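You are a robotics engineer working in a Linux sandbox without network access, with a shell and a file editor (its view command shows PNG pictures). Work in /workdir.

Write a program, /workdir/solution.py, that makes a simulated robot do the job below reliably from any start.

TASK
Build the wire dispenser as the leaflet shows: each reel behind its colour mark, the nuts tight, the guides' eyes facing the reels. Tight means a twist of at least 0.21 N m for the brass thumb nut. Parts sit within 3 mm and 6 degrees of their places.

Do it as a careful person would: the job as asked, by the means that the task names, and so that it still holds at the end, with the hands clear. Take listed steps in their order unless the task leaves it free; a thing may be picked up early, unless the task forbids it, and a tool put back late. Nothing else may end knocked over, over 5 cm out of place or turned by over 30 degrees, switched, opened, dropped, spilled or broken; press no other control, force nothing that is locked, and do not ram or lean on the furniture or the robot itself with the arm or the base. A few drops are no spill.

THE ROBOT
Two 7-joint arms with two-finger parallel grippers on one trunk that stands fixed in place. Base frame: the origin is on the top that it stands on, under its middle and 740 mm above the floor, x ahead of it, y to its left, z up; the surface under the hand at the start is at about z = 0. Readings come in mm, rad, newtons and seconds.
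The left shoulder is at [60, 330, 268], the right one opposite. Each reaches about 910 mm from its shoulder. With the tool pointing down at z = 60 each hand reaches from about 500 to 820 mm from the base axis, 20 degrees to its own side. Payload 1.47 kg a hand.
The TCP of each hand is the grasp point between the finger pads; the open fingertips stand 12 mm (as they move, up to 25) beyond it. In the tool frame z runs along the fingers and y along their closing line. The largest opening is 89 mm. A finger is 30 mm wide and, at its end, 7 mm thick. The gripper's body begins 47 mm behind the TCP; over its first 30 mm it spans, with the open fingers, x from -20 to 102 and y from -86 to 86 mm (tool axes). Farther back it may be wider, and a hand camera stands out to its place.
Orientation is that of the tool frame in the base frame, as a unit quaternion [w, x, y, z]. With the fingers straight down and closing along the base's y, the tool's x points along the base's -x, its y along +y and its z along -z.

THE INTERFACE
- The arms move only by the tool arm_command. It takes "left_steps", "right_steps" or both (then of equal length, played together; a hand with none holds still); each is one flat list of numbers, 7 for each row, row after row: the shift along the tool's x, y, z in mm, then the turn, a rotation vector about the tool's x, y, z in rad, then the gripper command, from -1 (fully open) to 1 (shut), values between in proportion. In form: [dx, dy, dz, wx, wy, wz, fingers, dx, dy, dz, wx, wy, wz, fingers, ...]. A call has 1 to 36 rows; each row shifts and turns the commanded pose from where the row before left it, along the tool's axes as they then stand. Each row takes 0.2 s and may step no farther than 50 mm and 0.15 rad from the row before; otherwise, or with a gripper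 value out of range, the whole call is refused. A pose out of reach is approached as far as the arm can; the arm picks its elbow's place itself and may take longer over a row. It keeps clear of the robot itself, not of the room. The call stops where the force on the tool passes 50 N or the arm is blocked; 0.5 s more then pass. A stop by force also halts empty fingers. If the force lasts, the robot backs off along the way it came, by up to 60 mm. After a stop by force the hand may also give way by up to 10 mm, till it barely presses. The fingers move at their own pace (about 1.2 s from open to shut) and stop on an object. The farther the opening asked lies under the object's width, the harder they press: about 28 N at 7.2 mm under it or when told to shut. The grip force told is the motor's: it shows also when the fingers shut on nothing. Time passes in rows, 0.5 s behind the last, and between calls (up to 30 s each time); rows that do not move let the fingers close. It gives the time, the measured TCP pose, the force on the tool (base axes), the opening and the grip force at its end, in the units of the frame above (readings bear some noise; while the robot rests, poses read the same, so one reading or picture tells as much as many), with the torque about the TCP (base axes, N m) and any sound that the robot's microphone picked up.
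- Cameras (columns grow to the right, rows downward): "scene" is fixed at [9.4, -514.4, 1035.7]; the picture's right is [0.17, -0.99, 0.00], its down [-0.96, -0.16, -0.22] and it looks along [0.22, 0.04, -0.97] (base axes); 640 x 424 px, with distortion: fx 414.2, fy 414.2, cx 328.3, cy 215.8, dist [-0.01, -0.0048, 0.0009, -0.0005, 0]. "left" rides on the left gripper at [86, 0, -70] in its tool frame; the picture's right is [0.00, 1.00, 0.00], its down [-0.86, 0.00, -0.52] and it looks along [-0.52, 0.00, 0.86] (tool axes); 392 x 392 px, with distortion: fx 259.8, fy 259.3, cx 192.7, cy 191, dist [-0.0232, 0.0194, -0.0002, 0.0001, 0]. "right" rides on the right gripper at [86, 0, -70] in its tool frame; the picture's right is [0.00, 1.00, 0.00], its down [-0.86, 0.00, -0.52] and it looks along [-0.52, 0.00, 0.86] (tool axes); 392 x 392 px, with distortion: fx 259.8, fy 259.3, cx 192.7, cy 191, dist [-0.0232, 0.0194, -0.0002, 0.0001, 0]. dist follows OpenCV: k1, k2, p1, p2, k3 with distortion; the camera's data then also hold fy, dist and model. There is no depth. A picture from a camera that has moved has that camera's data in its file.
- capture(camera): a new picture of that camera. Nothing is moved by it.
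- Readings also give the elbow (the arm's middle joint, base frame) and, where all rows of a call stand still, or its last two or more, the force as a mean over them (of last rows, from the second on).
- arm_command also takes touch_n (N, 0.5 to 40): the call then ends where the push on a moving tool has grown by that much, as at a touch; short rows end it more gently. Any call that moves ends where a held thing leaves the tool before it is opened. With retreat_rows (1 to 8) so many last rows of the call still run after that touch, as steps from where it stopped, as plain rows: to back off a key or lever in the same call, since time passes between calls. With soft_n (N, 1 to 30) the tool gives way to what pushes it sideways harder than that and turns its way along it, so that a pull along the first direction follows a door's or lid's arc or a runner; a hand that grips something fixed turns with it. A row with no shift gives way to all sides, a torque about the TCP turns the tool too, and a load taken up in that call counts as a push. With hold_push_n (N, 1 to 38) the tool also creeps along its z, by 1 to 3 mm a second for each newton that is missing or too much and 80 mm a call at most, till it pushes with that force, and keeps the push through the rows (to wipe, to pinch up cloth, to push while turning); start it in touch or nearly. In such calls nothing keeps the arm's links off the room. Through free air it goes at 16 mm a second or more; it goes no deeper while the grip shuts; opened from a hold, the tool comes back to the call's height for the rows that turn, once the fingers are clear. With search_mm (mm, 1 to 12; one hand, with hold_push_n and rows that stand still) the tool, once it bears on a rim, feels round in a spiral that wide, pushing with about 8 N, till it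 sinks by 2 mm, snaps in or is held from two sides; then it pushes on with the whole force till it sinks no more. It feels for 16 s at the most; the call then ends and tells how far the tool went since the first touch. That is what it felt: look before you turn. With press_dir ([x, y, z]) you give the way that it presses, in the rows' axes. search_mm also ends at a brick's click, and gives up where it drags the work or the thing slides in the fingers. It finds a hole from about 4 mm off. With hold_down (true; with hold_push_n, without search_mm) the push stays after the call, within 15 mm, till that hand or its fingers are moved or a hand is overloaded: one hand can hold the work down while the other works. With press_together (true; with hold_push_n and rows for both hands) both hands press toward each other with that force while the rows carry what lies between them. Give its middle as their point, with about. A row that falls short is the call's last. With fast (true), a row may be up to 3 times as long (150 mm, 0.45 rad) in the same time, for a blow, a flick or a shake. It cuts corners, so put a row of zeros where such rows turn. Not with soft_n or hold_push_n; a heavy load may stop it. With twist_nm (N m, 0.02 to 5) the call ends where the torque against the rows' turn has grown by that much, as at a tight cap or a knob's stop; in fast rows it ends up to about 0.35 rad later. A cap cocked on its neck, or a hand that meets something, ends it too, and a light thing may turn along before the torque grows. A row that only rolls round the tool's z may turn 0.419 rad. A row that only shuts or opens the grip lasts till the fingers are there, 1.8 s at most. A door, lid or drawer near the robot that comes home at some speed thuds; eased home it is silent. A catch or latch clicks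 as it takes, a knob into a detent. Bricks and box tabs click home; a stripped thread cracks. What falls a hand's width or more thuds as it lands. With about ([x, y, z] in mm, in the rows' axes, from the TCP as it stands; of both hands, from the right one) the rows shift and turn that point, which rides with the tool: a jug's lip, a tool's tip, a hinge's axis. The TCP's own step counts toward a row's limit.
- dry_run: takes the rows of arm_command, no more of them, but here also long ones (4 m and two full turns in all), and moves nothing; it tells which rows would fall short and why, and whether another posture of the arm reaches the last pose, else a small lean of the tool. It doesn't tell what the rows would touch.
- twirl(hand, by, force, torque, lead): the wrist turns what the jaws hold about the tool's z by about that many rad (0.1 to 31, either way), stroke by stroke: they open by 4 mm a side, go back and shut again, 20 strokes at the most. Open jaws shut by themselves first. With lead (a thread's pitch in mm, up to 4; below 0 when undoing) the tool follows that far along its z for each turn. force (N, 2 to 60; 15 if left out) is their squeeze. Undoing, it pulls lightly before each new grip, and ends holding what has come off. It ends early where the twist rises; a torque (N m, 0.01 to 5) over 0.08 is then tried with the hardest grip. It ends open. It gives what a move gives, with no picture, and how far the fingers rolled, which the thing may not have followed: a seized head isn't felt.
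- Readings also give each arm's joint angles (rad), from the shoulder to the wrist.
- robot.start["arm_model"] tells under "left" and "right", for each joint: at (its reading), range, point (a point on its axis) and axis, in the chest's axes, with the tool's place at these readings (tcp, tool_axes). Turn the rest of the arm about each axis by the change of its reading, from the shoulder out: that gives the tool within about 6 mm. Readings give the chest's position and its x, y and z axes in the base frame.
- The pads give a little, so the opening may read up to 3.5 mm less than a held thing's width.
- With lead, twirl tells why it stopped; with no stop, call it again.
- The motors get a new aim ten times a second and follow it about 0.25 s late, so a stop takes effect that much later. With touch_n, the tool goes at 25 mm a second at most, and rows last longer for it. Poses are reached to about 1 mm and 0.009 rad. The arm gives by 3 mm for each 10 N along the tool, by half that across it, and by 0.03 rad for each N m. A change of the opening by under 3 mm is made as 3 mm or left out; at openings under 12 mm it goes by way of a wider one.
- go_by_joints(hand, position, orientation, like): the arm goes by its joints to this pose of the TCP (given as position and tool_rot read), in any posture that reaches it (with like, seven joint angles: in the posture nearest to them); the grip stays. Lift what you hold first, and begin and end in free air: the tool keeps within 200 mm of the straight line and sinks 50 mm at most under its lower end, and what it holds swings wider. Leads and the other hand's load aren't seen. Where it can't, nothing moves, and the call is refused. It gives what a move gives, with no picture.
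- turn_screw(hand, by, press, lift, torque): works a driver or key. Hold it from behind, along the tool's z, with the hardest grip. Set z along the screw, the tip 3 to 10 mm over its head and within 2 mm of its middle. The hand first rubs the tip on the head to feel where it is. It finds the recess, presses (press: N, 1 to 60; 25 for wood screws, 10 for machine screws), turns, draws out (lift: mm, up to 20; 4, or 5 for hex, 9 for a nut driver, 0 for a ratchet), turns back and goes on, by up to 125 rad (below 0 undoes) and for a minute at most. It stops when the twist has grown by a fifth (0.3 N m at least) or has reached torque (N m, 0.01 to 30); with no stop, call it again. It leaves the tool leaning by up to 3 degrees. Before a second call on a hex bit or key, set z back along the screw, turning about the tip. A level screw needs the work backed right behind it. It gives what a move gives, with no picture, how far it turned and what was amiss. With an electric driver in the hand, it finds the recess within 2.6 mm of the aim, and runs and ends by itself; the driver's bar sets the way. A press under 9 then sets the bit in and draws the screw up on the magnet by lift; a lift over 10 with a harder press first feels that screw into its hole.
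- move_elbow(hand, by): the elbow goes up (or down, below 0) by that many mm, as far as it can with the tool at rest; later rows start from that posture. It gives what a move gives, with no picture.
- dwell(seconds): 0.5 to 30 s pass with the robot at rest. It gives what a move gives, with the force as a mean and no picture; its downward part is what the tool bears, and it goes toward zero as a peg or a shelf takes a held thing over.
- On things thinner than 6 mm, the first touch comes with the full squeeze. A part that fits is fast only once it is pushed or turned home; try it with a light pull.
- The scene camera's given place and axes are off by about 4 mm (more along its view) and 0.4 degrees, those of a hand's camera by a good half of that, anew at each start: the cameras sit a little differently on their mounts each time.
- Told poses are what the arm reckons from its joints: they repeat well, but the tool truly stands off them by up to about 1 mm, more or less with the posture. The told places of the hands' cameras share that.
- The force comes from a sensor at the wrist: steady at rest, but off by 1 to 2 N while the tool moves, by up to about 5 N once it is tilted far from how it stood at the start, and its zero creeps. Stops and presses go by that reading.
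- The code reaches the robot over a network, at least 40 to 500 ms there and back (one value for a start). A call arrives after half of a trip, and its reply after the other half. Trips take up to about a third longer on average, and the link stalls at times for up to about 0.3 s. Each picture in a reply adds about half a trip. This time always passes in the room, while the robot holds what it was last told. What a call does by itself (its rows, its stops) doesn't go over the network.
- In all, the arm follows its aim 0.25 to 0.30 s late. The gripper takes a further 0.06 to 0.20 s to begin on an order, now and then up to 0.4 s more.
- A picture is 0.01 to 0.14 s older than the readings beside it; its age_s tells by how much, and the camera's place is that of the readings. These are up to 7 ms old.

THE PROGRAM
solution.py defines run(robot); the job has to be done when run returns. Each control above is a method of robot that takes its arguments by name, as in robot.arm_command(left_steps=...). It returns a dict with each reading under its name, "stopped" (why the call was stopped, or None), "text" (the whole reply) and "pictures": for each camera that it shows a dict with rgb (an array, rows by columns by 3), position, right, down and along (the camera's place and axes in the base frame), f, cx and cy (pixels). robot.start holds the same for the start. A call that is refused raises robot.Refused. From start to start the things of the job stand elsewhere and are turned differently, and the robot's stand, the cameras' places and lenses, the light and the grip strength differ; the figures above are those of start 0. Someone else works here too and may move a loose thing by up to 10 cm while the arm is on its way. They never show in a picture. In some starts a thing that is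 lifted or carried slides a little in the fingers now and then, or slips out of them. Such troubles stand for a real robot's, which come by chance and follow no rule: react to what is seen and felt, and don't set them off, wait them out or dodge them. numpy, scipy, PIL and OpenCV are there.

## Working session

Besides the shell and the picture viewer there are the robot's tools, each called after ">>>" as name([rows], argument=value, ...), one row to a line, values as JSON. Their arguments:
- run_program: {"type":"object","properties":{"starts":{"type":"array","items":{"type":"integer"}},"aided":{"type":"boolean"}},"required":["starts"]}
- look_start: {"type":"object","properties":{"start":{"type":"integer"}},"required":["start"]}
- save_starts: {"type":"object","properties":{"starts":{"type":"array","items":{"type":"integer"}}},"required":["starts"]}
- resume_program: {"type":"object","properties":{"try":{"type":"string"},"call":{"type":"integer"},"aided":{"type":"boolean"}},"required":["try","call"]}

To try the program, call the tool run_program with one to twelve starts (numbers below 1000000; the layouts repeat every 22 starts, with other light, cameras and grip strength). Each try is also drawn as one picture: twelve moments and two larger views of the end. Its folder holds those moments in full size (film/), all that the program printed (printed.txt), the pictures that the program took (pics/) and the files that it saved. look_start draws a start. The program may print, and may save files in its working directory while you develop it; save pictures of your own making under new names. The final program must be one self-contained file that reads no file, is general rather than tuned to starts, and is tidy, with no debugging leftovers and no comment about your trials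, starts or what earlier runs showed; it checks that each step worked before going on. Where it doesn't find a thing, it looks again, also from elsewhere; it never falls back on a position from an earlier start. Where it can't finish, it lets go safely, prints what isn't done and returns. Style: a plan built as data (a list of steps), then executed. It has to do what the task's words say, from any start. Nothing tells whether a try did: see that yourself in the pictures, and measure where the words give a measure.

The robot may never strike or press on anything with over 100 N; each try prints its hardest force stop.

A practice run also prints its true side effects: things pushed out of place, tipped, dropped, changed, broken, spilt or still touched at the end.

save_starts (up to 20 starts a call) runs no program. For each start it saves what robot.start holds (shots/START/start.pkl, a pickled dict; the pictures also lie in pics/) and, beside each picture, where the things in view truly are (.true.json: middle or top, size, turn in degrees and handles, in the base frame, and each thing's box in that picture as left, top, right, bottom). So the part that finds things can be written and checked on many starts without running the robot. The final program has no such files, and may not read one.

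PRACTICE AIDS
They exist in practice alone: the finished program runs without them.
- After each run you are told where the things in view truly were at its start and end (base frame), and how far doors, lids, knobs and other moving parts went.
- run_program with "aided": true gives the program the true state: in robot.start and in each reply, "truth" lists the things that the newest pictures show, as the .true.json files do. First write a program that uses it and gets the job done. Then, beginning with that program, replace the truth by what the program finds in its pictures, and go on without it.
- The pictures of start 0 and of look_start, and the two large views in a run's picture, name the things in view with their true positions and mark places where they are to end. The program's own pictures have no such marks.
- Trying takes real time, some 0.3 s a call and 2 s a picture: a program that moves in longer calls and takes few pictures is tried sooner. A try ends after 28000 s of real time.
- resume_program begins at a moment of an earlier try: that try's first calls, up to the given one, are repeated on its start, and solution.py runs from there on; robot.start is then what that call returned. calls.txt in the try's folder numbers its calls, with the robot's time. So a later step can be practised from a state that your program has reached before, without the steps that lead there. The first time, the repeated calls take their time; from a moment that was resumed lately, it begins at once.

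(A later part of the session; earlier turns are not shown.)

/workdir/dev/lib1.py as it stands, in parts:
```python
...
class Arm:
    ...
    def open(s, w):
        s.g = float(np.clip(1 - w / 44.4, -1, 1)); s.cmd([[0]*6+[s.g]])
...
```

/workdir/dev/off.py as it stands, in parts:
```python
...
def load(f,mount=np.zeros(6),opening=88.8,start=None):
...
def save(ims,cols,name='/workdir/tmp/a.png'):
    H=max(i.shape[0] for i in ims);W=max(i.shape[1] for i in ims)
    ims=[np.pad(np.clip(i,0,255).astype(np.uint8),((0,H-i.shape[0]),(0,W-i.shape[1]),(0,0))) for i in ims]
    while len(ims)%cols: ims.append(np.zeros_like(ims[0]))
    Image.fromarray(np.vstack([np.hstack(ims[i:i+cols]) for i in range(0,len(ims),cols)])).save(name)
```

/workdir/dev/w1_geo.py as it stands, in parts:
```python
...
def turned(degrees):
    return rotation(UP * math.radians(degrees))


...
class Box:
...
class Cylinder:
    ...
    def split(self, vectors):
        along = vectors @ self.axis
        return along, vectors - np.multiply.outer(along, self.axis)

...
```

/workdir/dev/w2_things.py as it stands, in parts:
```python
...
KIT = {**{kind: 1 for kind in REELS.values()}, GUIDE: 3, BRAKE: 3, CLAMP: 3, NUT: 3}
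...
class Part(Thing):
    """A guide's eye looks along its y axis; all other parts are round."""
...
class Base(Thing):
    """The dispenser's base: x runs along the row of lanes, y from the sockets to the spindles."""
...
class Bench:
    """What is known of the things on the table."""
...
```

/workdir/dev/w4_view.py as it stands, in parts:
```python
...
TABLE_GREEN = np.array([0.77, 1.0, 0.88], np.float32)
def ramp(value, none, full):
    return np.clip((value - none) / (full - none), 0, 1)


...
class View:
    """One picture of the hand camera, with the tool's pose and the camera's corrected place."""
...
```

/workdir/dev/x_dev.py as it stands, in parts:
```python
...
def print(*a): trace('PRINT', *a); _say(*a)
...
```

View /workdir/runs/020_start22/film.png

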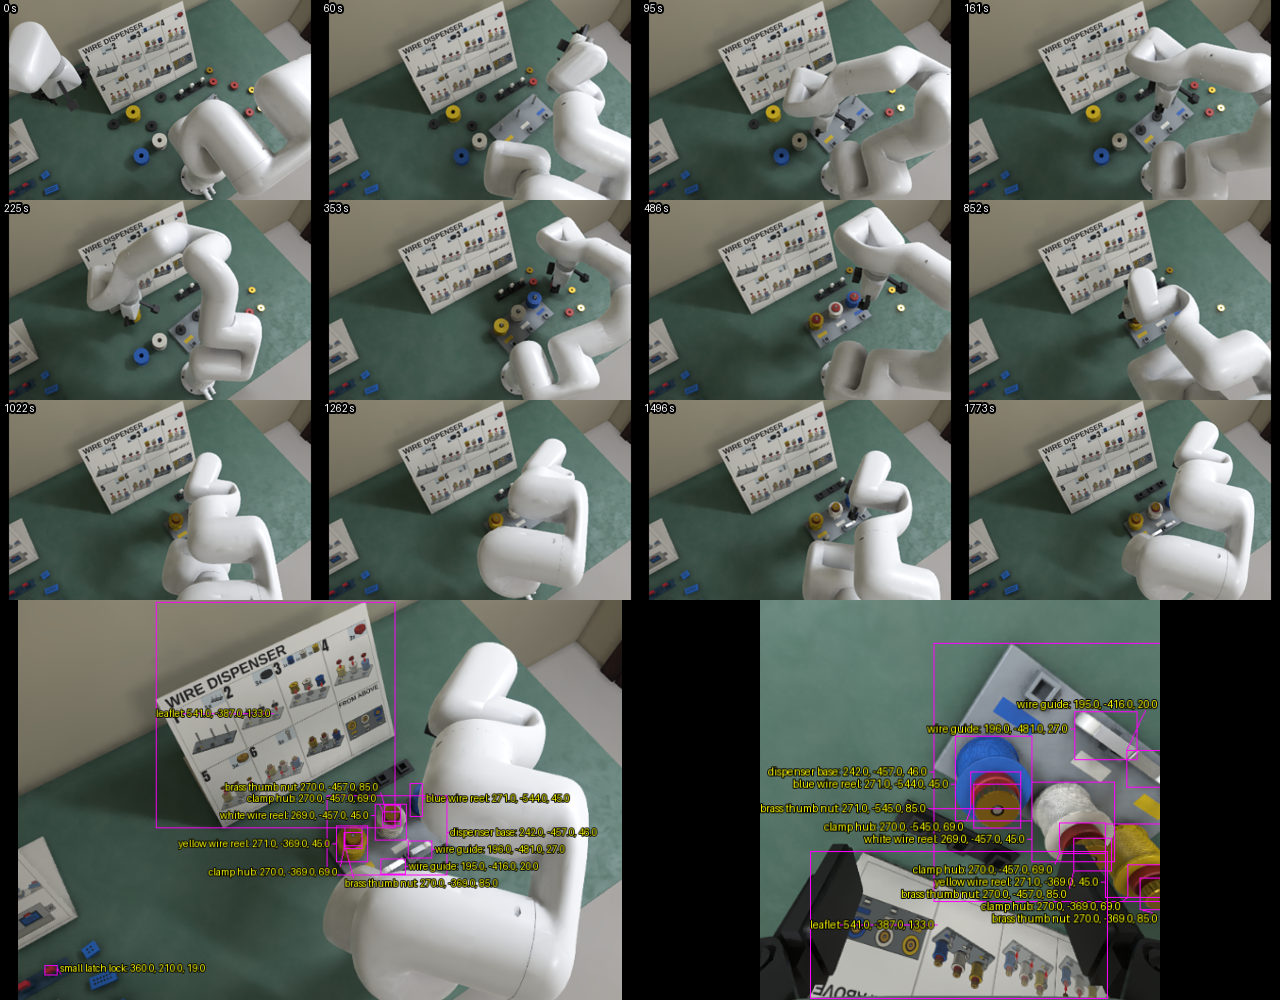

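```bash
cd /workdir; awk '/== guide 1/{f=1} f' runs/020_start22/trace.txt | sed -E 's/go_over \[\[.*\]\] /go_over /' | cut -c1-260 | head -90
```

```text
== guide 1 t 1349.9 call 486
  take_posture True -> None 
  go_over 27.00 [. . . . . . . . .] True -> [ 368.8 -457.6   60.9  269.3    0.0] [ 1.6 -0.5 -1.6  2.1  2.6 -1.1 -1.3]
  find_again <wire guide [ 368.7 -458.0    4.0] tilt 0 yaw 90> -> True v80 q 0.90
  find_again <wire guide [ 369.0 -458.1    4.0] tilt 0 yaw 90> -> True v81 q 0.89
  take <wire guide [ 369.0 -458.1    4.0] tilt 0 yaw 90> True -> None w 10.8
  go_over 27.00 [. . . . . . . . .] -> [ 196.6 -369.2   68.7  -89.7    0.2] [ 0.8 -0.8 -0.6  2.8  2.7 -1.1 -1.1]
  find_base v82 3 <wire guide [ 0.4  0.0 56.7] tilt 180 yaw -180> -> True <base [ 243.0 -456.9] -89.7> q 0.98
  find_base v83 1 <wire guide [ 0.4  0.0 56.7] tilt 180 yaw -180> -> True <base [ 243.1 -457.1] -89.7> q 0.94
   call 516 arm_command [ 196.4 -369.1   68.7] stopped in row 2 (right hand): the force on the tool changed by as much as was asked
  put_in 0 -> None foot [-0.2  0.0 -0.0]
  find_base v84 2 -> True <base [ 243.2 -457.2] -89.7> q 0.94
  shows wire guide 0 0.00 -> True v84 q 0.85
== guide 2 t 1398.9 call 519
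  go_over 27.00 [. . . . . . . . .] True -> [ 368.7 -509.6   60.9  269.2    0.0] [ 1.5 -0.6 -1.7  2.0  2.5 -1.1 -1.4]
  find_again <wire guide [ 368.5 -509.9    4.0] tilt 0 yaw 90> -> True v85 q 0.94
  find_again <wire guide [ 368.6 -509.9    4.0] tilt 0 yaw 90> -> True v86 q 0.90
  take <wire guide [ 368.6 -509.9    4.0] tilt 0 yaw 90> True -> None w 11.2
  go_over 27.00 [. . . . . . . . .] -> [ 197.2 -456.7   68.7  -89.7    0.2] [ 0.5 -0.7 -0.8  2.7  2.6 -1.1 -1.4]
  find_base v87 3 <wire guide [ 0.9  0.0 56.7] tilt 180 yaw 180> -> True <base [ 242.9 -457.1] -89.7> q 1.00
   call 542 arm_command [ 197.3 -455.9   96.3] stopped in row 2 (right hand): the held thing left the tool
PRINT The wire guide has slipped out of the fingers.
  find_base v88 2 -> True <base [ 243.0 -456.9] -89.7> q 0.94
  find_base v89 2 -> True <base [ 243.2 -456.9] -89.7> q 0.93
  find_base v90 2 -> True <base [ 243.1 -457.1] -89.7> q 0.82
  shows wire guide 1 0.00 -> False v90 q 0.17
PRINT guide 2: the wire guide is not in its place
  take_posture False -> None 
  search_base [v91 v92 v93 v94 v95] -> True <base [ 243.4 -457.0] -89.7>
    fallen [v91 v92 v93 v94 v95] [<wire guide [ 251.1 -577.7   18.2] tilt 104 yaw 99> 0.64]
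    fallen [v91 v92 v93 v94 v95] [<wire guide [ 241.2 -384.7   18.3] tilt 93 yaw -37> 0.60]
    fallen [v91 v92 v93 v94 v95] [<wire guide [ 184.8 -490.1    4.6] tilt 39 yaw 85> 0.70]
    fallen [v91 v92 v93 v94 v95] [<wire guide [ 236.6 -574.8   18.6] tilt 102 yaw -100> 0.58]
    fallen [v91 v92 v93 v94 v95] [<wire guide [ 276.1 -576.3   16.3] tilt 102 yaw -93> 0.56]
    fallen [v96 v97 v98] [<wire guide [ 191.4 -502.4    7.4] tilt 85 yaw 178> 0.56]
  survey -> None v98 <base [ 243.4 -457.0] -89.7> mount [-1.0 -2.6 -2.8  0.2 -0.2  0.2] ('yellow', 'white', 'blue')
     wire [369, -562, 4] wire [191, -502, 7]TILT85
  take_posture True -> None 
  go_over 27.00 [. . . . . . . . .] True -> [ 369.0 -561.6   60.9  270.0    0.0] [ 1.5 -0.6 -1.8  1.9  2.4 -1.2 -1.5]
  find_again <wire guide [ 368.7 -561.9    4.0] tilt 0 yaw 91> -> True v99 q 0.94
  find_again <wire guide [ 368.7 -562.1    4.0] tilt 0 yaw 90> -> True v100 q 0.91
  take <wire guide [ 368.7 -562.1    4.0] tilt 0 yaw 90> True -> None w 10.8
  go_over 27.00 [. . . . . . . . .] -> [ 197.4 -457.0   68.8  -89.7    0.3] [ 0.5 -0.7 -0.8  2.6  2.6 -1.1 -1.5]
  find_base v101 3 <wire guide [ 0.6  0.0 56.8] tilt 180 yaw -180> -> True <base [ 242.9 -457.0] -89.7> q 0.91
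  find_base v102 1 <wire guide [ 0.6  0.0 56.8] tilt 180 yaw -180> -> True <base [ 243.0 -457.0] -89.7> q 0.88
   call 609 arm_command [ 196.9 -456.7   92.4] stopped in row 1 (right hand): the force on the tool changed by as much as was asked
   call 610 arm_command [ 195.9 -451.6   81.8] the right tool went since the first touch: [-0.8, 4.6, -10.3] | stopped in row 3 (right hand): it sank and bears again, or is held from two sides
  feel_in 7 4 -> True 
  put_in 1 -> None foot [-1.5  8.2 13.1]
  find_base v103 2 -> True <base [ 242.9 -456.9] -89.7> q 0.95
  shows wire guide 1 0.00 -> True v103 q 0.42
== guide 3 t 1546.1 call 613
PRINT guide 3: no room for the hand
  take_posture False -> None 
  search_base [v104 v105 v106 v107 v108] -> True <base [ 243.4 -457.1] -89.7>
    fallen [v104 v105 v106 v107 v108] [<wire guide [ 250.6 -575.4   11.2] tilt 90 yaw 94> 0.73]
    fallen [v104 v105 v106 v107 v108] [<wire guide [ 241.0 -385.3   17.3] tilt 94 yaw -39> 0.63]
    fallen [v104 v105 v106 v107 v108] [<wire guide [ 189.6 -503.4   15.1] tilt 98 yaw -180> 0.68]
    fallen [v104 v105 v106 v107 v108] [<wire guide [ 235.2 -576.6   18.3] tilt 104 yaw -97> 0.57]
    fallen [v104 v105 v106 v107 v108] [<wire guide [ 286.5 -574.7    9.0] tilt 88 yaw -75> 0.58]
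    fallen [v109 v110 v111] [<wire guide [ 302.5 -574.0    9.1] tilt 88 yaw -89> 0.64]
  survey -> None v111 <base [ 243.4 -457.1] -89.7> mount [-1.0 -2.6 -2.8  0.2 -0.2  0.2] ('yellow', 'white', 'blue')
     wire [303, -574, 9]TILT88
PRINT guide 3: no room for the hand
  search_base [v112 v113 v114 v115 v116] -> True <base [ 243.4 -457.0] -89.7>
    fallen [v112 v113 v114 v115 v116] [<wire guide [ 251.4 -576.6   14.3] tilt 99 yaw 98> 0.66]
    fallen [v112 v113 v114 v115 v116] [<wire guide [ 239.4 -385.3   10.0] tilt 94 yaw -178> 0.59]
    fallen [v112 v113 v114 v115 v116] [<wire guide [ 190.6 -502.8   18.0] tilt 97 yaw -180> 0.64]
    fallen [v112 v113 v114 v115 v116] [<wire guide [ 237.1 -574.9   17.5] tilt 100 yaw -100> 0.59]
    fallen [v112 v113 v114 v115 v116] [<wire guide [ 274.8 -576.1   16.7] tilt 102 yaw -93> 0.58]
    fallen [v117 v118 v119] [<wire guide [ 302.2 -574.2   13.0] tilt 94 yaw -93> 0.62]
  survey -> None v119 <base [ 243.4 -457.0] -89.7> mount [-1.0 -2.6 -2.8  0.2 -0.2  0.2] ('yellow', 'white', 'blue')
     wire [302, -574, 13]TILT94
PRINT guide 3: no room for the hand
  search_base [v120 v121 v122 v123 v124] -> True <base [ 243.5 -457.0] -89.7>
    fallen [v120 v121 v122 v123 v124] [<wire guide [ 250.6 -576.6   13.4] tilt 98 yaw 98> 0.66]
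    fallen [v120 v121 v122 v123 v124] [<wire guide [ 208.8 -340.3   12.6] tilt 93 yaw 85> 0.59]
    fallen [v120 v121 v122 v123 v124] [<wire guide [ 182.4 -492.5    5.4] tilt 44 yaw 1> 0.64]
    fallen [v120 v121 v122 v123 v124] [<wire guide [ 238.3 -576.8   10.6] tilt 93 yaw -96> 0.58]
    fallen [v120 v121 v122 v123 v124] [<wire guide [ 282.0 -576.1   11.6] tilt 92 yaw -95> 0.53]
    fallen [v125 v126 v127] [<wire guide [ 302.3 -574.6   10.3] tilt 89 yaw -89> 0.60]
  survey -> None v127 <base [ 243.5 -457.0] -89.7> mount [-1.0 -2.6 -2.8  0.2 -0.2  0.2] ('yellow', 'white', 'blue')
     wire [302, -575, 10]TILT89
PRINT guide 3: no room for the hand
  search_base [v128 v129 v130 v131 v132] -> True <base [ 243.3 -457.0] -89.7>
    fallen [v128 v129 v130 v131 v132] [<wire guide [ 250.7 -575.5   12.0] tilt 92 yaw 93> 0.70]
    fallen [v128 v129 v130 v131 v132] [<wire guide [ 236.1 -384.3    5.9] tilt 77 yaw 173> 0.62]
    fallen [v128 v129 v130 v131 v132] [<wire guide [ 180.4 -457.8    6.8] tilt 66 yaw 57> 0.73]
    fallen [v128 v129 v130 v131 v132] [<wire guide [ 234.6 -576.3   18.4] tilt 104 yaw -95> 0.55]
    fallen [v128 v129 v130 v131 v132] [<wire guide [ 232.5 -576.3   14.1] tilt 94 yaw 115> 0.62]
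```

```bash
cd /workdir; for s in 24 29; do echo "#### $s"; awk '/== guide 1/{f=1} f' runs/020_start$s/trace.txt | sed -E 's/go_over \[\[.*\]\] /go_over /' | cut -c1-240 | head -50; done
```

```text
#### 24
== guide 1 t 1082.9 call 448
  take_posture True -> None 
  go_over 27.00 [. . . . . . . . .] True -> [ 367.8 -458.0   60.9  270.0    0.0] [ 1.6 -0.5 -1.6  2.1  2.6 -1.1 -1.4]
  find_again <wire guide [ 368.3 -458.5    4.0] tilt 0 yaw 90> -> True v75 q 0.93
  find_again <wire guide [ 368.4 -458.6    4.0] tilt 0 yaw 90> -> True v76 q 0.93
  take <wire guide [ 368.4 -458.6    4.0] tilt 0 yaw 90> True -> None w 11.2
  go_over 27.00 [. . . . . . . . .] -> [ 209.2 -382.9   68.7  -85.1    0.1] [ 0.8 -0.7 -0.7  2.7  2.6 -1.1 -1.2]
  find_base v77 3 <wire guide [-0.2  0.0 56.7] tilt 180 yaw 180> -> True <base [ 262.7 -465.7] -85.1> q 0.98
  find_base v78 1 <wire guide [-0.2  0.0 56.7] tilt 180 yaw 180> -> True <base [ 262.8 -465.9] -85.2> q 0.92
   call 477 arm_command [ 209.5 -382.6   68.7] stopped in row 2 (right hand): the force on the tool changed by as much as was asked
  put_in 0 -> None foot [ 0.2 -0.4 -0.0]
  find_base v79 2 -> True <base [ 262.7 -465.5] -85.2> q 0.92
  shows wire guide 0 0.00 -> True v79 q 0.93
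== guide 2 t 1121.5 call 480
  go_over 27.00 [. . . . . . . . .] True -> [ 368.0 -561.7   60.9  269.9    0.0] [ 1.5 -0.7 -1.8  1.9  2.4 -1.2 -1.5]
  find_again <wire guide [ 368.2 -562.3    4.0] tilt 0 yaw 90> -> True v80 q 0.96
  find_again <wire guide [ 368.2 -562.9    4.0] tilt 0 yaw 90> -> True v81 q 0.92
  take <wire guide [ 368.2 -562.9    4.0] tilt 0 yaw 90> True -> None w 10.8
  go_over 27.00 [. . . . . . . . .] -> [ 216.9 -469.8   68.7  -85.2   -0.4] [ 0.6 -0.7 -0.9  2.6  2.5 -1.1 -1.5]
  find_base v82 3 <wire guide [-0.9  0.0 56.7] tilt 180 yaw -180> -> True <base [ 262.9 -466.0] -85.2> q 0.97
  find_base v83 1 <wire guide [-0.9  0.0 56.7] tilt 180 yaw -180> -> True <base [ 263.0 -466.5] -85.2> q 0.96
   call 508 arm_command [ 217.7 -470.9   80.2] stopped in row 1 (right hand): the force on the tool changed by as much as was asked
   call 509 arm_command [ 215.7 -472.0   68.4] the right tool went since the first touch: [-1.8, -0.7, -0.3] | stopped in row 3 (right hand): it sank and bears again, or is held from two sides
  feel_in 7 4 -> True 
  put_in 1 -> None foot [ 0.0 -1.2 -0.3]
  find_base v84 2 -> True <base [ 262.8 -465.8] -85.1> q 0.91
  shows wire guide 1 0.00 -> True v84 q 0.93
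== guide 3 t 1162.6 call 512
  go_over 27.00 [. . . . . . . . .] None -> [ 367.9 -509.9   60.9  271.7    0.0] [ 1.5 -0.6 -1.7  2.0  2.5 -1.1 -1.5]
  find_again <wire guide [ 368.5 -510.2    4.0] tilt 0 yaw 90> -> True v85 q 0.97
  find_again <wire guide [ 368.5 -510.7    4.0] tilt 0 yaw 90> -> True v86 q 0.93
  take <wire guide [ 368.5 -510.7    4.0] tilt 0 yaw 90> None -> None w 10.8
  go_over 27.00 [. . . . . . . . .] -> [ 224.5 -557.8   69.3  -85.1   -0.0] [ 0.7 -0.6 -1.3  2.3  2.5 -1.1 -1.9]
  find_base v87 3 <wire guide [-0.4  0.0 57.3] tilt 180 yaw 180> -> True <base [ 262.8 -466.8] -85.2> q 0.93
  find_base v88 1 <wire guide [-0.4  0.0 57.3] tilt 180 yaw 180> -> True <base [ 262.5 -467.0] -85.2> q 0.82
   call 540 arm_command [ 223.9 -559.5   80.7] stopped in row 1 (right hand): the force on the tool changed by as much as was asked
   call 541 arm_command [ 225.7 -557.6   69.3] the right tool went since the first touch: [1.3, 1.9, 0.2] | stopped in row 3 (right hand): it sank and bears again, or is held from two sides
  feel_in 7 4 -> True 
  put_in 2 -> None foot [0.8 0.5 0.0]
  find_base v89 2 -> True <base [ 262.5 -466.5] -85.2> q 0.82
  shows wire guide 2 0.00 -> True v89 q 0.86
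PRINT The dispenser is built.
#### 29
== guide 1 t 1145.2 call 521
  take_posture True -> None 
  go_over 27.00 [. . . . . . . . .] True -> [ 367.5 -459.1   60.9  270.2    0.0] [ 1.6 -0.5 -1.6  2.1  2.6 -1.1 -1.4]
  find_again <wire guide [ 367.6 -459.3    4.0] tilt 0 yaw 91> -> True v89 q 0.93
  find_again <wire guide [ 367.7 -459.4    4.0] tilt 0 yaw 91> -> True v90 q 0.88
  take <wire guide [ 367.7 -459.4    4.0] tilt 0 yaw 91> True -> None w 11.2
  go_over 27.00 [. . . . . . . . .] -> [ 201.7 -345.1   69.4  -97.8    0.0] [ 0.8 -0.7 -0.5  2.8  2.7 -1.1 -0.9]
  find_base v91 3 <wire guide [-0.5  0.0 57.4] tilt 180 yaw 180> -> True <base [ 235.5 -437.5] -97.8> q 0.97
  find_base v92 1 <wire guide [-0.5  0.0 57.4] tilt 180 yaw 180> -> True <base [ 235.4 -437.6] -97.9> q 0.97
   call 553 arm_command [ 201.6 -344.7   69.3] stopped in row 2 (right hand): the force on the tool changed by as much as was asked
  put_in 0 -> None foot [-0.2  0.1 -0.1]
  find_base v93 2 -> True <base [ 235.1 -437.5] -97.8> q 0.95
  shows wire guide 0 0.00 -> True v93 q 0.80
== guide 2 t 1186.6 call 556
  go_over 27.00 [. . . . . . . . .] True -> [ 367.5 -563.0   60.9  268.4    0.0] [ 1.5 -0.7 -1.8  1.9  2.4 -1.2 -1.5]
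  find_again <wire guide [ 367.2 -563.1    4.0] tilt 0 yaw 90> -> True v94 q 0.96
  find_again <wire guide [ 367.3 -563.5    4.0] tilt 0 yaw 90> -> True v95 q 0.94
  take <wire guide [ 367.3 -563.5    4.0] tilt 0 yaw 90> True -> None w 11.2
  go_over 27.00 [. . . . . . . . .] -> [ 189.6 -431.2   68.9  -97.8    0.1] [ 0.5 -0.7 -0.7  2.7  2.6 -1.1 -1.3]
  find_base v96 3 <wire guide [ 0.2  0.0 56.9] tilt 180 yaw -180> -> True <base [ 235.5 -437.6] -97.8> q 0.99
  find_base v97 1 <wire guide [ 0.2  0.0 56.9] tilt 180 yaw -180> -> True <base [ 235.4 -437.8] -97.8> q 0.99
   call 584 arm_command [ 189.6 -431.3   68.7] stopped in row 2 (right hand): the force on the tool changed by as much as was asked
  put_in 1 -> None foot [-0.2 -0.0 -0.2]
  find_base v98 2 -> True <base [ 235.3 -437.6] -97.8> q 0.90
  shows wire guide 1 0.00 -> True v98 q 0.80
== guide 3 t 1219.8 call 587
  go_over 27.00 [. . . . . . . . .] None -> [ 367.5 -511.0   60.9  269.9    0.0] [ 1.6 -0.5 -1.8  2.0  2.5 -1.1 -1.5]
  find_again <wire guide [ 367.4 -510.9    4.0] tilt 0 yaw 91> -> True v99 q 0.97
  find_again <wire guide [ 367.6 -511.1    4.0] tilt 0 yaw 91> -> True v100 q 0.94
  take <wire guide [ 367.6 -511.1    4.0] tilt 0 yaw 91> None -> None w 11.2
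  go_over 27.00 [. . . . . . . . .] -> [ 177.8 -518.8   69.2  -97.8    0.2] [ 0.4 -0.6 -1.0  2.5  2.5 -1.1 -1.6]
  find_base v101 3 <wire guide [-0.1  0.0 57.2] tilt 180 yaw -180> -> True <base [ 235.6 -438.0] -97.8> q 0.92
  find_base v102 1 <wire guide [-0.1  0.0 57.2] tilt 180 yaw -180> -> True <base [ 235.4 -437.9] -97.9> q 0.87
   call 614 arm_command [ 178.3 -519.4   69.2] stopped in row 2 (right hand): the force on the tool changed by as much as was asked
  put_in 2 -> None foot [ 0.7 -0.2  0.0]
  find_base v103 2 -> True <base [ 235.3 -438.2] -97.8> q 0.91
  shows wire guide 2 0.00 -> True v103 q 0.85
PRINT The dispenser is built.
```

```bash
cd /workdir; cat tmp/ds.py; cat dev/show.py; cat > tmp/vs.py <<'EOF'
import sys,pickle,numpy as np,cv2
from PIL import Image
d=sys.argv[1]; out=sys.argv[2]; sc=float(sys.argv[3]); cols=int(sys.argv[4]); ns=[int(x) for x in sys.argv[5:]]
ims=[]
for n in ns:
    p=pickle.load(open('%s/v%03d.pkl'%(d,n),'rb')); im=np.ascontiguousarray(p['picture']['rgb']).astype(np.uint8)
    im=cv2.resize(im,None,fx=sc,fy=sc,interpolation=cv2.INTER_CUBIC)
    cv2.putText(im,str(n),(4,16),0,0.6,(255,0,255),2); ims.append(im)
while len(ims)%cols: ims.append(ims[0]*0)
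Image.fromarray(np.vstack([np.hstack(ims[i:i+cols]) for i in range(0,len(ims),cols)])).save(out)
EOF
python tmp/vs.py runs/020_start22 tmp/a.png 1.2 3 87 88 89 90 93 96 97 98 101
```

```text
import os; os.environ.setdefault('MODS','w0_head w1_geo w2_things w3_arm w4_view w5_find')
exec(open('/workdir/dev/off.py').read())
import collections
def truth_run(d): return truth(d)
KINDS = {k.name: k for k in (BRAKE, CLAMP, NUT, GUIDE, *REELS.values())}
MOUNTS=pickle.load(open('/workdir/tmp/mounts.pkl','rb'))
MOUNTS={k:m*[1,1,1,.0573,.0573,.0573] for k,m in MOUNTS.items()}
if os.path.exists('/workdir/tmp/mounts2.pkl'): MOUNTS=pickle.load(open('/workdir/tmp/mounts2.pkl','rb'))
def num(d): return int(re.search(r'start(\d+)',d).group(1))
def tpart(t):
    k=KINDS[t['name']]; return Part(np.array(t['centre'])-UP*(k.height/2 if k is not GUIDE else 26), turned(t['yaw']), k)
def tbase(T):
    for t in T:
        if t['name']=='dispenser base': return Base(np.array(t['centre'][:2]+[0.]),turned(t['yaw']))
def jobs(): return sorted(glob.glob('/workdir/runs/01[78]_start*'),key=num)
def files(d,tag='*'): return sorted(glob.glob(d+'/[0-9]*_%s.pkl'%tag))
def ld(f): return load(f,MOUNTS[num(f)])
def crop(v,things,half=40,S=4,solids=(),centre=None):
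    im=cv2.resize(np.pad(v.rgb,((100,100),(100,100),(0,0))),None,fx=S,fy=S,interpolation=cv2.INTER_CUBIC)
    for p,c in zip(things,((0,255,255),(255,0,255),(255,255,0))):
        o=p.outline(v)[0]
        for q in np.round((v.project(o[v.sees(o,solids)])+100.5)*S-0.5).astype(int): cv2.circle(im,tuple(map(int,q)),1,c,-1)
    c=(v.project(things[0].middle if centre is None else centre)+100).astype(int)
    return im[max(0,c[1]-half)*S:(c[1]+half)*S,max(0,c[0]-half)*S:(c[0]+half)*S]
def heldpart(v): return Part(v.rec['foot'],v.rec['axes'],KINDS[v.rec['kind']]).moved(v.tcp,v.tool)
import sys,pickle,cv2,numpy as np
from PIL import Image
# usage: show.py out scale cols files...
out,sc,cols=sys.argv[1],float(sys.argv[2]),int(sys.argv[3])
ims=[]
for f in sys.argv[4:]:
    if f.endswith('.pkl'):
        r=pickle.load(open(f,'rb')); 
        im=(list(r['pictures'].values())[0] if 'pictures' in r else r.get('picture',r))['rgb']
    else: im=np.array(Image.open(f).convert('RGB'))
    im=cv2.resize(im,None,fx=sc,fy=sc,interpolation=cv2.INTER_CUBIC if sc>1 else cv2.INTER_AREA)
    cv2.putText(im,f.split('/')[-1][:-4],(3,14),0,0.5,(255,0,255),1)
    ims.append(im)
H=max(i.shape[0] for i in ims);W=max(i.shape[1] for i in ims)
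ims=[np.pad(i,((0,H-i.shape[0]),(0,W-i.shape[1]),(0,0))) for i in ims]
while len(ims)%cols: ims.append(np.zeros_like(ims[0]))
Image.fromarray(np.vstack([np.hstack(ims[i:i+cols]) for i in range(0,len(ims),cols)])).save(out)
```

View /workdir/tmp/a.png

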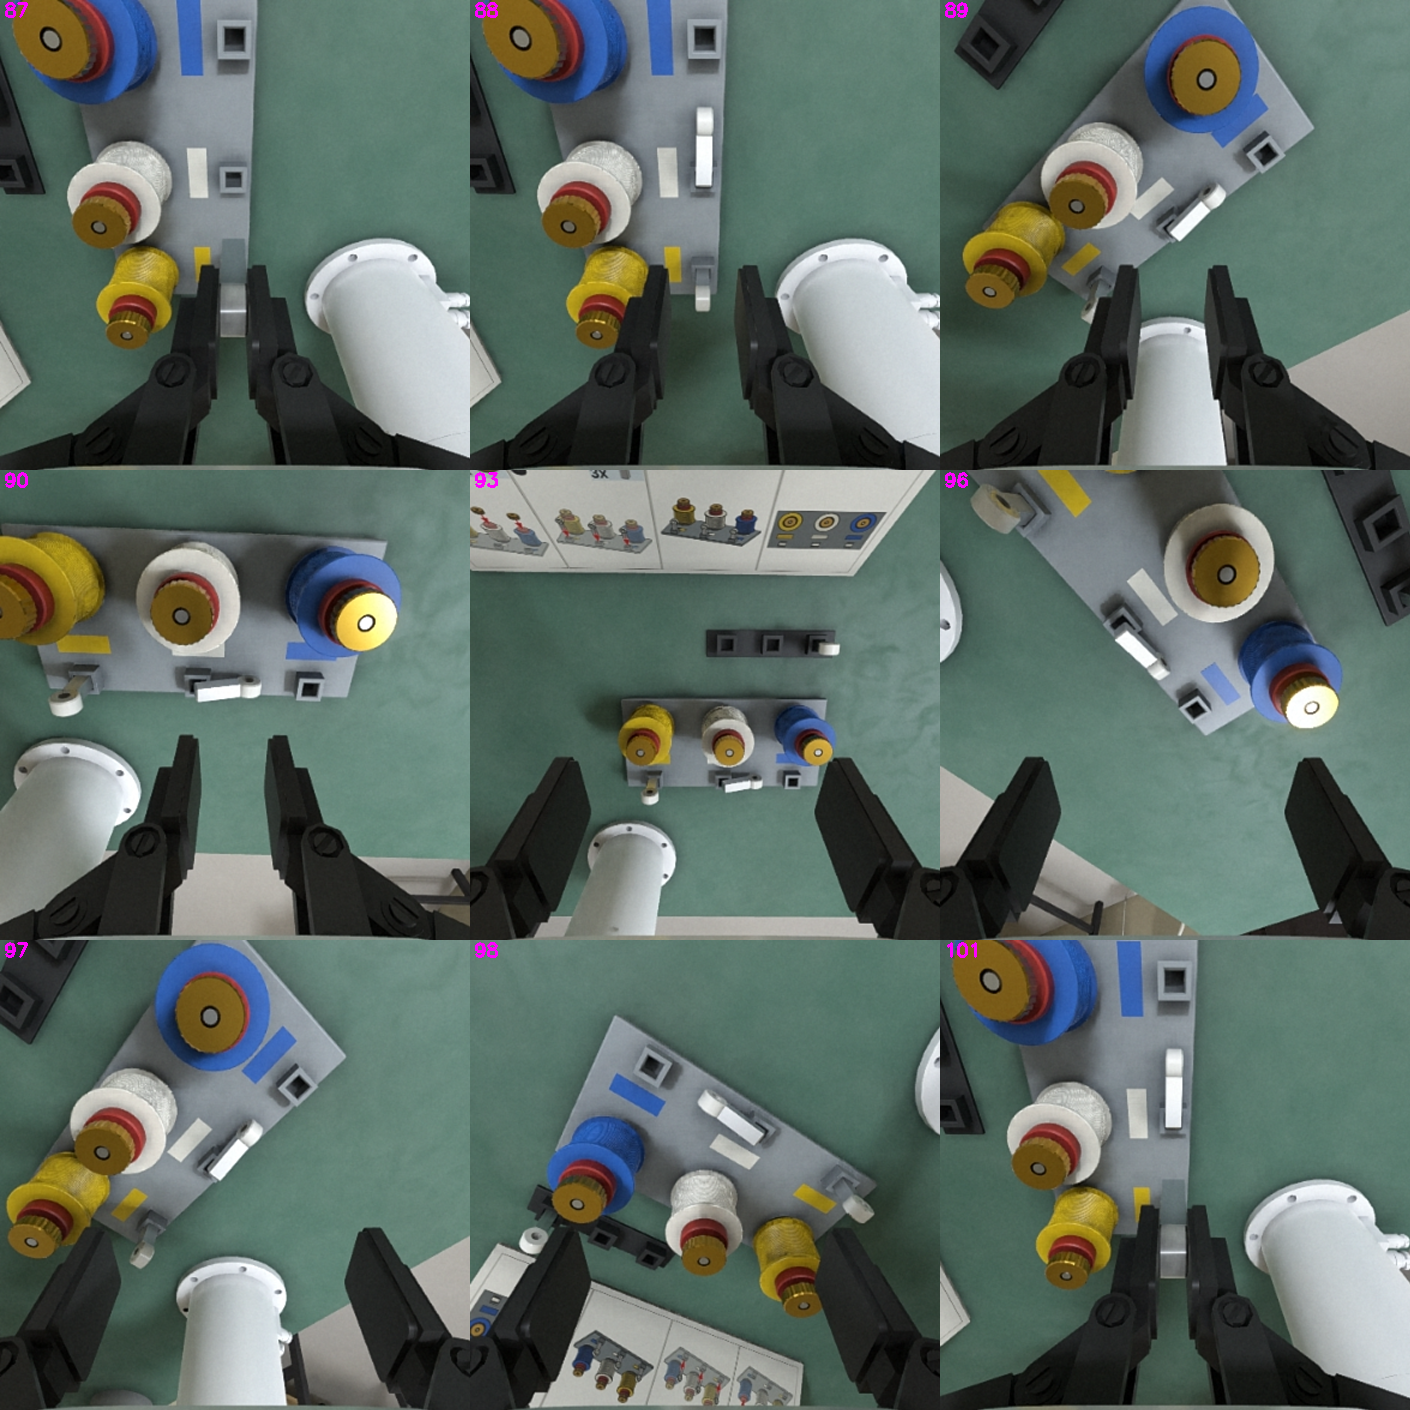

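```bash
cd /workdir; python - <<'EOF'
import pickle,numpy as np
p=pickle.load(open('runs/020_start22/v096.pkl','rb'))
for t in p['truth']:
    if 'guide' in t['name'] or 'base' in t['name'] or 'clamp' in t['name']: print(t)
EOF
ls -la --time-style=full-iso runs/020_start22/v0{01,09,30,60,80,99}.pkl runs/020_start22/trace.txt; grep -E '^==' runs/020_start22/trace.txt; sed -n 1,5p runs/020_start22/calls.txt
```

```text
{'name': 'dispenser base', 'centre': [242.0, -457.0, 46.0], 'size': [250.0, 120.0, 91.0], 'yaw': -90.0, 'tilt': 0, 'foot_top_z': [0.0, 91.0]}
{'name': 'clamp hub', 'centre': [270.0, -457.0, 69.0], 'size': [34.0, 34.0, 18.0], 'yaw': 166.0, 'tilt': 0, 'foot_top_z': [60.0, 78.0]}
{'name': 'wire guide', 'centre': [196.0, -369.0, 38.0], 'size': [20.0, 11.0, 53.0], 'yaw': -90.0, 'tilt': 0, 'foot_top_z': [12.0, 65.0]}
{'name': 'clamp hub', 'centre': [270.0, -369.0, 69.0], 'size': [34.0, 34.0, 18.0], 'yaw': 180.0, 'tilt': 0, 'foot_top_z': [60.0, 78.0]}
{'name': 'wire guide', 'centre': [196.0, -482.0, 26.0], 'size': [20.0, 11.0, 53.0], 'yaw': 90.0, 'tilt': 107, 'foot_top_z': [9.0, 44.0]}
{'name': 'clamp hub', 'centre': [270.0, -545.0, 69.0], 'size': [34.0, 34.0, 18.0], 'yaw': 165.0, 'tilt': 0, 'foot_top_z': [60.0, 78.0]}
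{'name': 'wire guide', 'centre': [368.0, -562.0, 30.0], 'size': [20.0, 11.0, 53.0], 'yaw': -90.0, 'tilt': 0, 'foot_top_z': [4.0, 57.0]}
-rw-r--r-- 1 agent agent  30582 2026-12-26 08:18:35.750514725 +0000 runs/020_start22/trace.txt
-rw-r--r-- 1 agent agent 465677 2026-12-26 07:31:05.113310771 +0000 runs/020_start22/v001.pkl
-rw-r--r-- 1 agent agent 465736 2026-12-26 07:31:41.805612927 +0000 runs/020_start22/v009.pkl
-rw-r--r-- 1 agent agent 467657 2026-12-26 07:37:09.449406763 +0000 runs/020_start22/v030.pkl
-rw-r--r-- 1 agent agent 466866 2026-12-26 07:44:58.549650566 +0000 runs/020_start22/v060.pkl
-rw-r--r-- 1 agent agent 466409 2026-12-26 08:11:41.116934034 +0000 runs/020_start22/v080.pkl
-rw-r--r-- 1 agent agent 466250 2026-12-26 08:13:56.884471283 +0000 runs/020_start22/v099.pkl
== find the kit t 0.0 call 0
== brake hub 1 t 41.4 call 30
== brake hub 2 t 112.7 call 64
== brake hub 3 t 160.7 call 97
== reel 1 t 204.2 call 127
== reel 2 t 249.0 call 159
== reel 3 t 290.3 call 189
== clamp hub 1 t 335.5 call 219
== clamp hub 2 t 378.0 call 251
== clamp hub 3 t 416.4 call 279
== make room for the guides t 461.1 call 312
== nut 1 t 510.5 call 342
== tighten nut 1 t 557.1 call 371
== nut 2 t 854.8 call 395
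== tighten nut 2 t 897.1 call 426
== nut 3 t 1100.2 call 443
== tighten nut 3 t 1134.2 call 469
== guide 1 t 1349.9 call 486
== guide 2 t 1398.9 call 519
== guide 3 t 1546.1 call 613
== let go t 1772.0 call 732
1 3.4 s arm_command
2 6.2 s arm_command
3 8.0 s go_by_joints
4 8.3 s dry_run
5 13.0 s arm_command
```

```bash
cd /workdir; awk '/== make room/{f=1} /== guide 1/{f=0} f' runs/020_start29/trace.txt | sed -E 's/go_over \[\[.*\]\] /go_over /' | cut -c1-240 | head -100
```

```text
== make room for the guides t 384.7 call 319
  go_over 72.00 [. . . . . . . . .] -> [ 227.2 -356.9   55.0  -84.3    0.0] [ 0.7 -0.6 -0.6  2.7  2.8 -1.0 -1.2]
  take_posture False -> None 
  search_base [v56 v57 v58 v59 v60] -> True <base [ 236.5 -437.8] -97.7>
  survey -> None v60 <base [ 236.5 -437.8] -97.7> mount [-0.9 -1.1 -2.4  0.4 -0.1  0.0] ('yellow', 'white', 'blue')
     wire [367, -459, 4] wire [367, -511, 4] wire [367, -563, 4] brass[199, -690, 0] brass[227, -739, 0] brass[349, -706, 0]
== nut 1 t 429.3 call 351
  go_over 46.00 [. . . . . . . . .] False -> [ 349.4 -706.2   28.7   30.0    0.0] [ 0.1  0.2 -1.0  2.1  0.2  0.9 -1.6]
  find_again <brass thumb nut [ 349.8 -705.8    0.0] tilt 0 yaw 0> -> True v61 q 0.84
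  find_again <brass thumb nut [ 349.8 -705.8    0.0] tilt 0 yaw 0> -> False v62 q 0.00
PRINT nut 1: the brass thumb nut is not where it was
  search_base [v63 v64 v65 v66 v67] -> True <base [ 236.7 -437.6] -97.6>
    fallen [v63 v64 v65 v66 v67] [<brass thumb nut [ 227.8 -738.8   -0.0] tilt 0 yaw 3> 0.00]
    fallen [v63 v64 v65 v66 v67] [<brass thumb nut [ 200.1 -689.8    0.0] tilt 0 yaw 10> 0.00]
    fallen [v63 v64 v65 v66 v67] [<brass thumb nut [ 395.8 -655.7    0.0] tilt 0 yaw -75> 0.85]
    fallen [v63 v64 v65 v66 v67] [<brass thumb nut [  66.0 -384.0    0.0] tilt 0 yaw 0> 0.00]
    fallen [v63 v64 v65 v66 v67] [<brass thumb nut [ 238.5 -343.8   10.8] tilt 60 yaw 16> 0.77]
    fallen [v68 v69 v70] [<brass thumb nut [ 395.2 -656.8    0.0] tilt 0 yaw -89> 0.90]
  survey -> None v70 <base [ 236.7 -437.6] -97.6> mount [-0.9 -1.1 -2.4  0.4 -0.1  0.0] ('yellow', 'white', 'blue')
     wire [368, -459, 4] wire [367, -563, 4] wire [367, -511, 4] brass[199, -690, 0] brass[227, -739, 0] brass[395, -657, 0]
  go_over 46.00 [. . . . . . . . .] False -> [ 199.2 -690.1   28.7  255.0    0.0] [-0.3 -0.3 -0.9  2.4 -0.3  0.9  0.9]
  find_again <brass thumb nut [ 199.3 -690.4    0.0] tilt 0 yaw 0> -> True v71 q 0.90
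  find_again <brass thumb nut [ 199.1 -690.4    0.0] tilt 0 yaw 0> -> True v72 q 0.86
  take <brass thumb nut [ 199.1 -690.4    0.0] tilt 0 yaw 0> False -> None w 27.6
  go_over 46.00 [. . . . . . . . .] -> [ 276.2 -353.6  113.5  -97.6    0.2] [ 0.0 -0.9 -0.2  2.9 -0.1  1.1  1.7]
  find_held <brass thumb nut [ 0.6  0.0 28.5] tilt 180 yaw -105> v73 -> True 
  find_base v73 3 <brass thumb nut [ 0.6  0.0 28.5] tilt 180 yaw -105> -> True <base [ 236.6 -437.6] -97.8> q 0.98
  find_held <brass thumb nut [ 0.6  0.0 28.5] tilt 180 yaw -105> v74 -> True 
  find_base v74 1 <brass thumb nut [ 0.6  0.0 28.5] tilt 180 yaw -105> -> True <base [ 236.3 -438.0] -97.8> q 0.96
   call 412 arm_command [ 275.6 -353.9  113.9] stopped in row 2 (right hand): the force on the tool changed by as much as was asked
  put_in 0 -> None foot [-0.4  0.2  7.4]
  find_base v75 2 -> True <base [ 236.1 -437.7] -97.7> q 0.99
  shows brass thumb nut 0 7.00 -> True v75 q 0.89
== tighten nut 1 t 513.0 call 415
  go_over 46.00 [. . . . . . . . .] -> [ 275.6 -354.2  111.2  255.0    0.0] [-0.0 -0.9 -0.1  2.9 -0.1  1.1  1.8]
   call 421 twirl [ 275.9 -353.5  108.6] fingers rolled: 14.992
   call 424 twirl [ 275.9 -352.9  107.3] fingers rolled: 14.992
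   call 426 twirl [ 275.6 -352.7  109.9] fingers rolled: 8.133 | stopped: the twist at the wrist rose to the torque asked for
   call 428 twirl [ 276.0 -353.5  110.7] fingers rolled: 0.017 | stopped: the twist at the wrist rose to the torque asked for
  find_base v76 2 -> True <base [ 236.2 -437.8] -97.6> q 0.96
  shows brass thumb nut 0 -> True v76 q 0.75
== nut 2 t 702.0 call 431
  go_over 46.00 [. . . . . . . . .] False -> [ 227.1 -738.9   28.7  285.0    0.0] [-0.7 -0.0 -0.4  2.3 -0.0  0.9  0.1]
  find_again <brass thumb nut [ 227.5 -739.6    0.0] tilt 0 yaw 0> -> True v77 q 0.86
  find_again <brass thumb nut [ 227.1 -739.4    0.0] tilt 0 yaw 0> -> True v78 q 0.86
  take <brass thumb nut [ 227.1 -739.4    0.0] tilt 0 yaw 0> False -> None w 27.6
  go_over 46.00 [. . . . . . . . .] -> [ 264.0 -441.7  113.5  -82.6   -0.1] [-0.5 -0.8 -0.0  2.9 -0.0  1.1  0.9]
  find_held <brass thumb nut [-0.3  0.0 28.5] tilt 180 yaw -75> v79 -> True 
  find_base v79 3 <brass thumb nut [-0.3  0.0 28.5] tilt 180 yaw -75> -> True <base [ 236.3 -437.7] -97.5> q 0.95
  find_held <brass thumb nut [-0.3  0.0 28.5] tilt 180 yaw -75> v80 -> True 
  find_base v80 1 <brass thumb nut [-0.3  0.0 28.5] tilt 180 yaw -75> -> True <base [ 236.3 -437.5] -97.5> q 0.99
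   call 456 arm_command [ 264.5 -441.2  114.0] stopped in row 2 (right hand): the force on the tool changed by as much as was asked
  put_in 1 -> None foot [0.4 0.1 7.5]
  find_base v81 2 -> True <base [ 236.7 -437.6] -97.5> q 0.97
  shows brass thumb nut 1 7.00 -> True v81 q 0.86
== tighten nut 2 t 733.9 call 459
  go_over 46.00 [. . . . . . . . .] -> [ 264.4 -441.3  111.2  285.0    0.0] [-0.5 -0.8 -0.0  2.9 -0.0  1.1  0.8]
   call 467 twirl [ 264.1 -440.3  107.2] fingers rolled: 14.992
   call 470 twirl [ 264.1 -440.4  107.2] fingers rolled: 14.992
   call 472 twirl [ 263.8 -439.7  109.5] fingers rolled: 8.29 | stopped: the twist at the wrist rose to the torque asked for
   call 474 twirl [ 264.6 -441.3  111.3] fingers rolled: 0.017 | stopped: the twist at the wrist rose to the torque asked for
  find_base v82 2 -> True <base [ 236.3 -437.6] -97.5> q 0.96
  shows brass thumb nut 1 -> True v82 q 0.69
== nut 3 t 924.4 call 477
  go_over 46.00 [. . . . . . . . .] False -> [ 395.2 -656.8   28.7  180.0    0.0] [-0.9  0.1  0.1  2.1 -0.0  0.9  2.4]
  find_again <brass thumb nut [ 395.0 -656.2    0.0] tilt 0 yaw -89> -> True v83 q 0.88
  find_again <brass thumb nut [ 394.8 -655.9    0.0] tilt 0 yaw -89> -> True v84 q 0.91
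  take <brass thumb nut [ 394.8 -655.9    0.0] tilt 0 yaw -89> False -> None w 30.0
  go_over 46.00 [. . . . . . . . .] -> [ 252.6 -528.5  113.3  202.5    0.0] [-0.8 -0.6  0.1  2.8  0.0  1.0  1.9]
  find_held <brass thumb nut [ 0.1  0.0 28.3] tilt 180 yaw -91> v85 -> True 
  find_base v85 3 <brass thumb nut [ 0.1  0.0 28.3] tilt 180 yaw -91> -> True <base [ 236.2 -438.1] -97.5> q 0.98
  find_held <brass thumb nut [ 0.1  0.0 28.3] tilt 180 yaw -91> v86 -> True 
  find_base v86 1 <brass thumb nut [ 0.1  0.0 28.3] tilt 180 yaw -91> -> True <base [ 236.2 -437.9] -97.5> q 0.96
   call 502 arm_command [ 252.0 -527.8  113.6] stopped in row 2 (right hand): the force on the tool changed by as much as was asked
  put_in 2 -> None foot [-0.5  1.1  7.3]
  find_base v87 2 -> True <base [ 235.5 -438.2] -97.8> q 1.00
  shows brass thumb nut 2 7.00 -> True v87 q 0.89
== tighten nut 3 t 955.8 call 505
  go_over 46.00 [. . . . . . . . .] -> [ 251.3 -529.2  111.2  210.0    0.0] [-0.8 -0.6  0.0  2.8  0.0  1.0  1.8]
   call 512 twirl [ 251.7 -528.0  107.3] fingers rolled: 14.992
   call 514 twirl [ 251.3 -527.3  108.0] fingers rolled: 14.992
   call 516 twirl [ 251.5 -528.2  109.4] fingers rolled: 8.325 | stopped: the twist at the wrist rose to the torque asked for
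   call 518 twirl [ 251.2 -528.0  110.9] fingers rolled: 0.0 | stopped: the twist at the wrist rose to the torque asked for
  find_base v88 2 -> True <base [ 235.3 -438.0] -97.8> q 0.98
  shows brass thumb nut 2 -> True v88 q 0.57
```

```bash
cd /workdir; cat dev/off.py; cat > tmp/vd.py <<'EOF'
# helpers for vNNN.pkl datasets
import os,sys,glob,re,pickle
os.environ['OMP_NUM_THREADS']='1'
for m in os.environ.get('MODS','w0_head w1_geo w2_things w3_arm w4_view w5_find').split(): exec(open('/workdir/dev/%s.py'%m).read())
from PIL import Image
np.set_printoptions(precision=1,suppress=True,linewidth=200)
KINDS = {k.name: k for k in KIT}
def lv(d,n):
    p=pickle.load(open('%s/v%03d.pkl'%(d,n),'rb')); v=View(p['picture'],p['reading'],p['mount']); v.rec=p; v.n=n; return v
def bench_of(v):
    p=v.rec; b=Bench(base=Base(p['base'][0],turned(p['base'][1])),marks=('yellow','white','blue'))
    b.fitted=[(KINDS[k],l) for k,l in p['fitted']]; b.loose=[Part(f,a,KINDS[k]) for k,f,a in p['loose']]; b.fixtures=[Box(*f) for f in p.get('fixtures',[])]
    return b
def save(ims,out,cols):
    ims=[np.clip(i if i.ndim==3 else np.dstack([i*255]*3),0,255).astype(np.uint8) for i in ims]
    H=max(i.shape[0] for i in ims);W=max(i.shape[1] for i in ims)
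    ims=[np.pad(i,((0,H-i.shape[0]),(0,W-i.shape[1]),(0,0))) for i in ims]
    while len(ims)%cols: ims.append(ims[0]*0)
    Image.fromarray(np.vstack([np.hstack(ims[i:i+cols]) for i in range(0,len(ims),cols)])).save(out)
EOF
cat > tmp/t11.py <<'EOF'
exec(open('/workdir/tmp/vd.py').read())
ims=[]
for d,n in (('020_start22',96),('020_start22',98),('020_start22',128),('020_start24',89),('020_start29',103)):
    v=lv('runs/'+d,n); rgb=v.rgb
    hue, saturation, value = cv2.split(cv2.cvtColor(rgb / 255, cv2.COLOR_RGB2HSV))
    green = (np.abs(hue - 148) < 38) & (saturation > 0.15) & (value > 0.2)
    light = np.median(rgb[green], axis=0)
    c = TABLE_GREEN * (cv2.GaussianBlur(rgb, (0, 0), 0.7) + 4) / (light + 4)
    warm=np.log(c[...,0]/c[...,2])
    ims+= [rgb, ramp(warm,-0.25,0.15), ramp(c[...,1],0.5,2.0)]
save(ims,'tmp/a.png',6 if 0 else 3)
im=Image.open('tmp/a.png'); im.resize((im.width*3//4,im.height*3//4)).save('tmp/a.png')
EOF
python tmp/t11.py
```

```text
import sys,glob,pickle,os,re,time
from PIL import Image
for f in os.environ.get('MODS','v_head v_cam').split(): exec(open(f'/workdir/dev/{f}.py').read())
np.set_printoptions(precision=2,suppress=True,linewidth=200)
def load(f,mount=np.zeros(6),opening=88.8,start=None):
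    r=pickle.load(open(f,'rb'))
    if 'reading' in r: 
        v=View(r['picture'],r['reading'],mount); v.rec=r; return v
    d=pickle.load(open(start or os.path.dirname(f)+'/start.pkl','rb'))
    v0=View(d['pictures']['right'],d,np.zeros(6))
    v=View(r['pictures']['right'],d,mount); tool=v.told_axes.T@v0.told_axes@v0.tool
    v=View(r['pictures']['right'],{'right_position':v.told_place-tool@((v0.told_place-v0.tcp)@v0.tool),'right_tool_rot':np.roll(Rotation.from_matrix(tool).as_quat(),1),'right_grip_width':opening},mount)
    v.tool=v.told_axes.T@v0.told_axes@v0.tool; v.tcp=v.told_place-v.tool@((v0.told_place-v0.tcp)@v0.tool); v.opening=opening; v.truth=r.get('truth')
    return v
def runs(): return sorted(glob.glob('/workdir/runs/00[89]_start*'),key=lambda d:int(d.split('start')[1]))
def truth(d):
    T={}
    for f in glob.glob(d+'/*.pkl'):
        for t in pickle.load(open(f,'rb')).get('truth',[]): T[(t['name'],tuple(t['centre']))]=t
    return list(T.values())
def save(ims,cols,name='/workdir/tmp/a.png'):
    H=max(i.shape[0] for i in ims);W=max(i.shape[1] for i in ims)
    ims=[np.pad(np.clip(i,0,255).astype(np.uint8),((0,H-i.shape[0]),(0,W-i.shape[1]),(0,0))) for i in ims]
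    while len(ims)%cols: ims.append(np.zeros_like(ims[0]))
    Image.fromarray(np.vstack([np.hstack(ims[i:i+cols]) for i in range(0,len(ims),cols)])).save(name)
```

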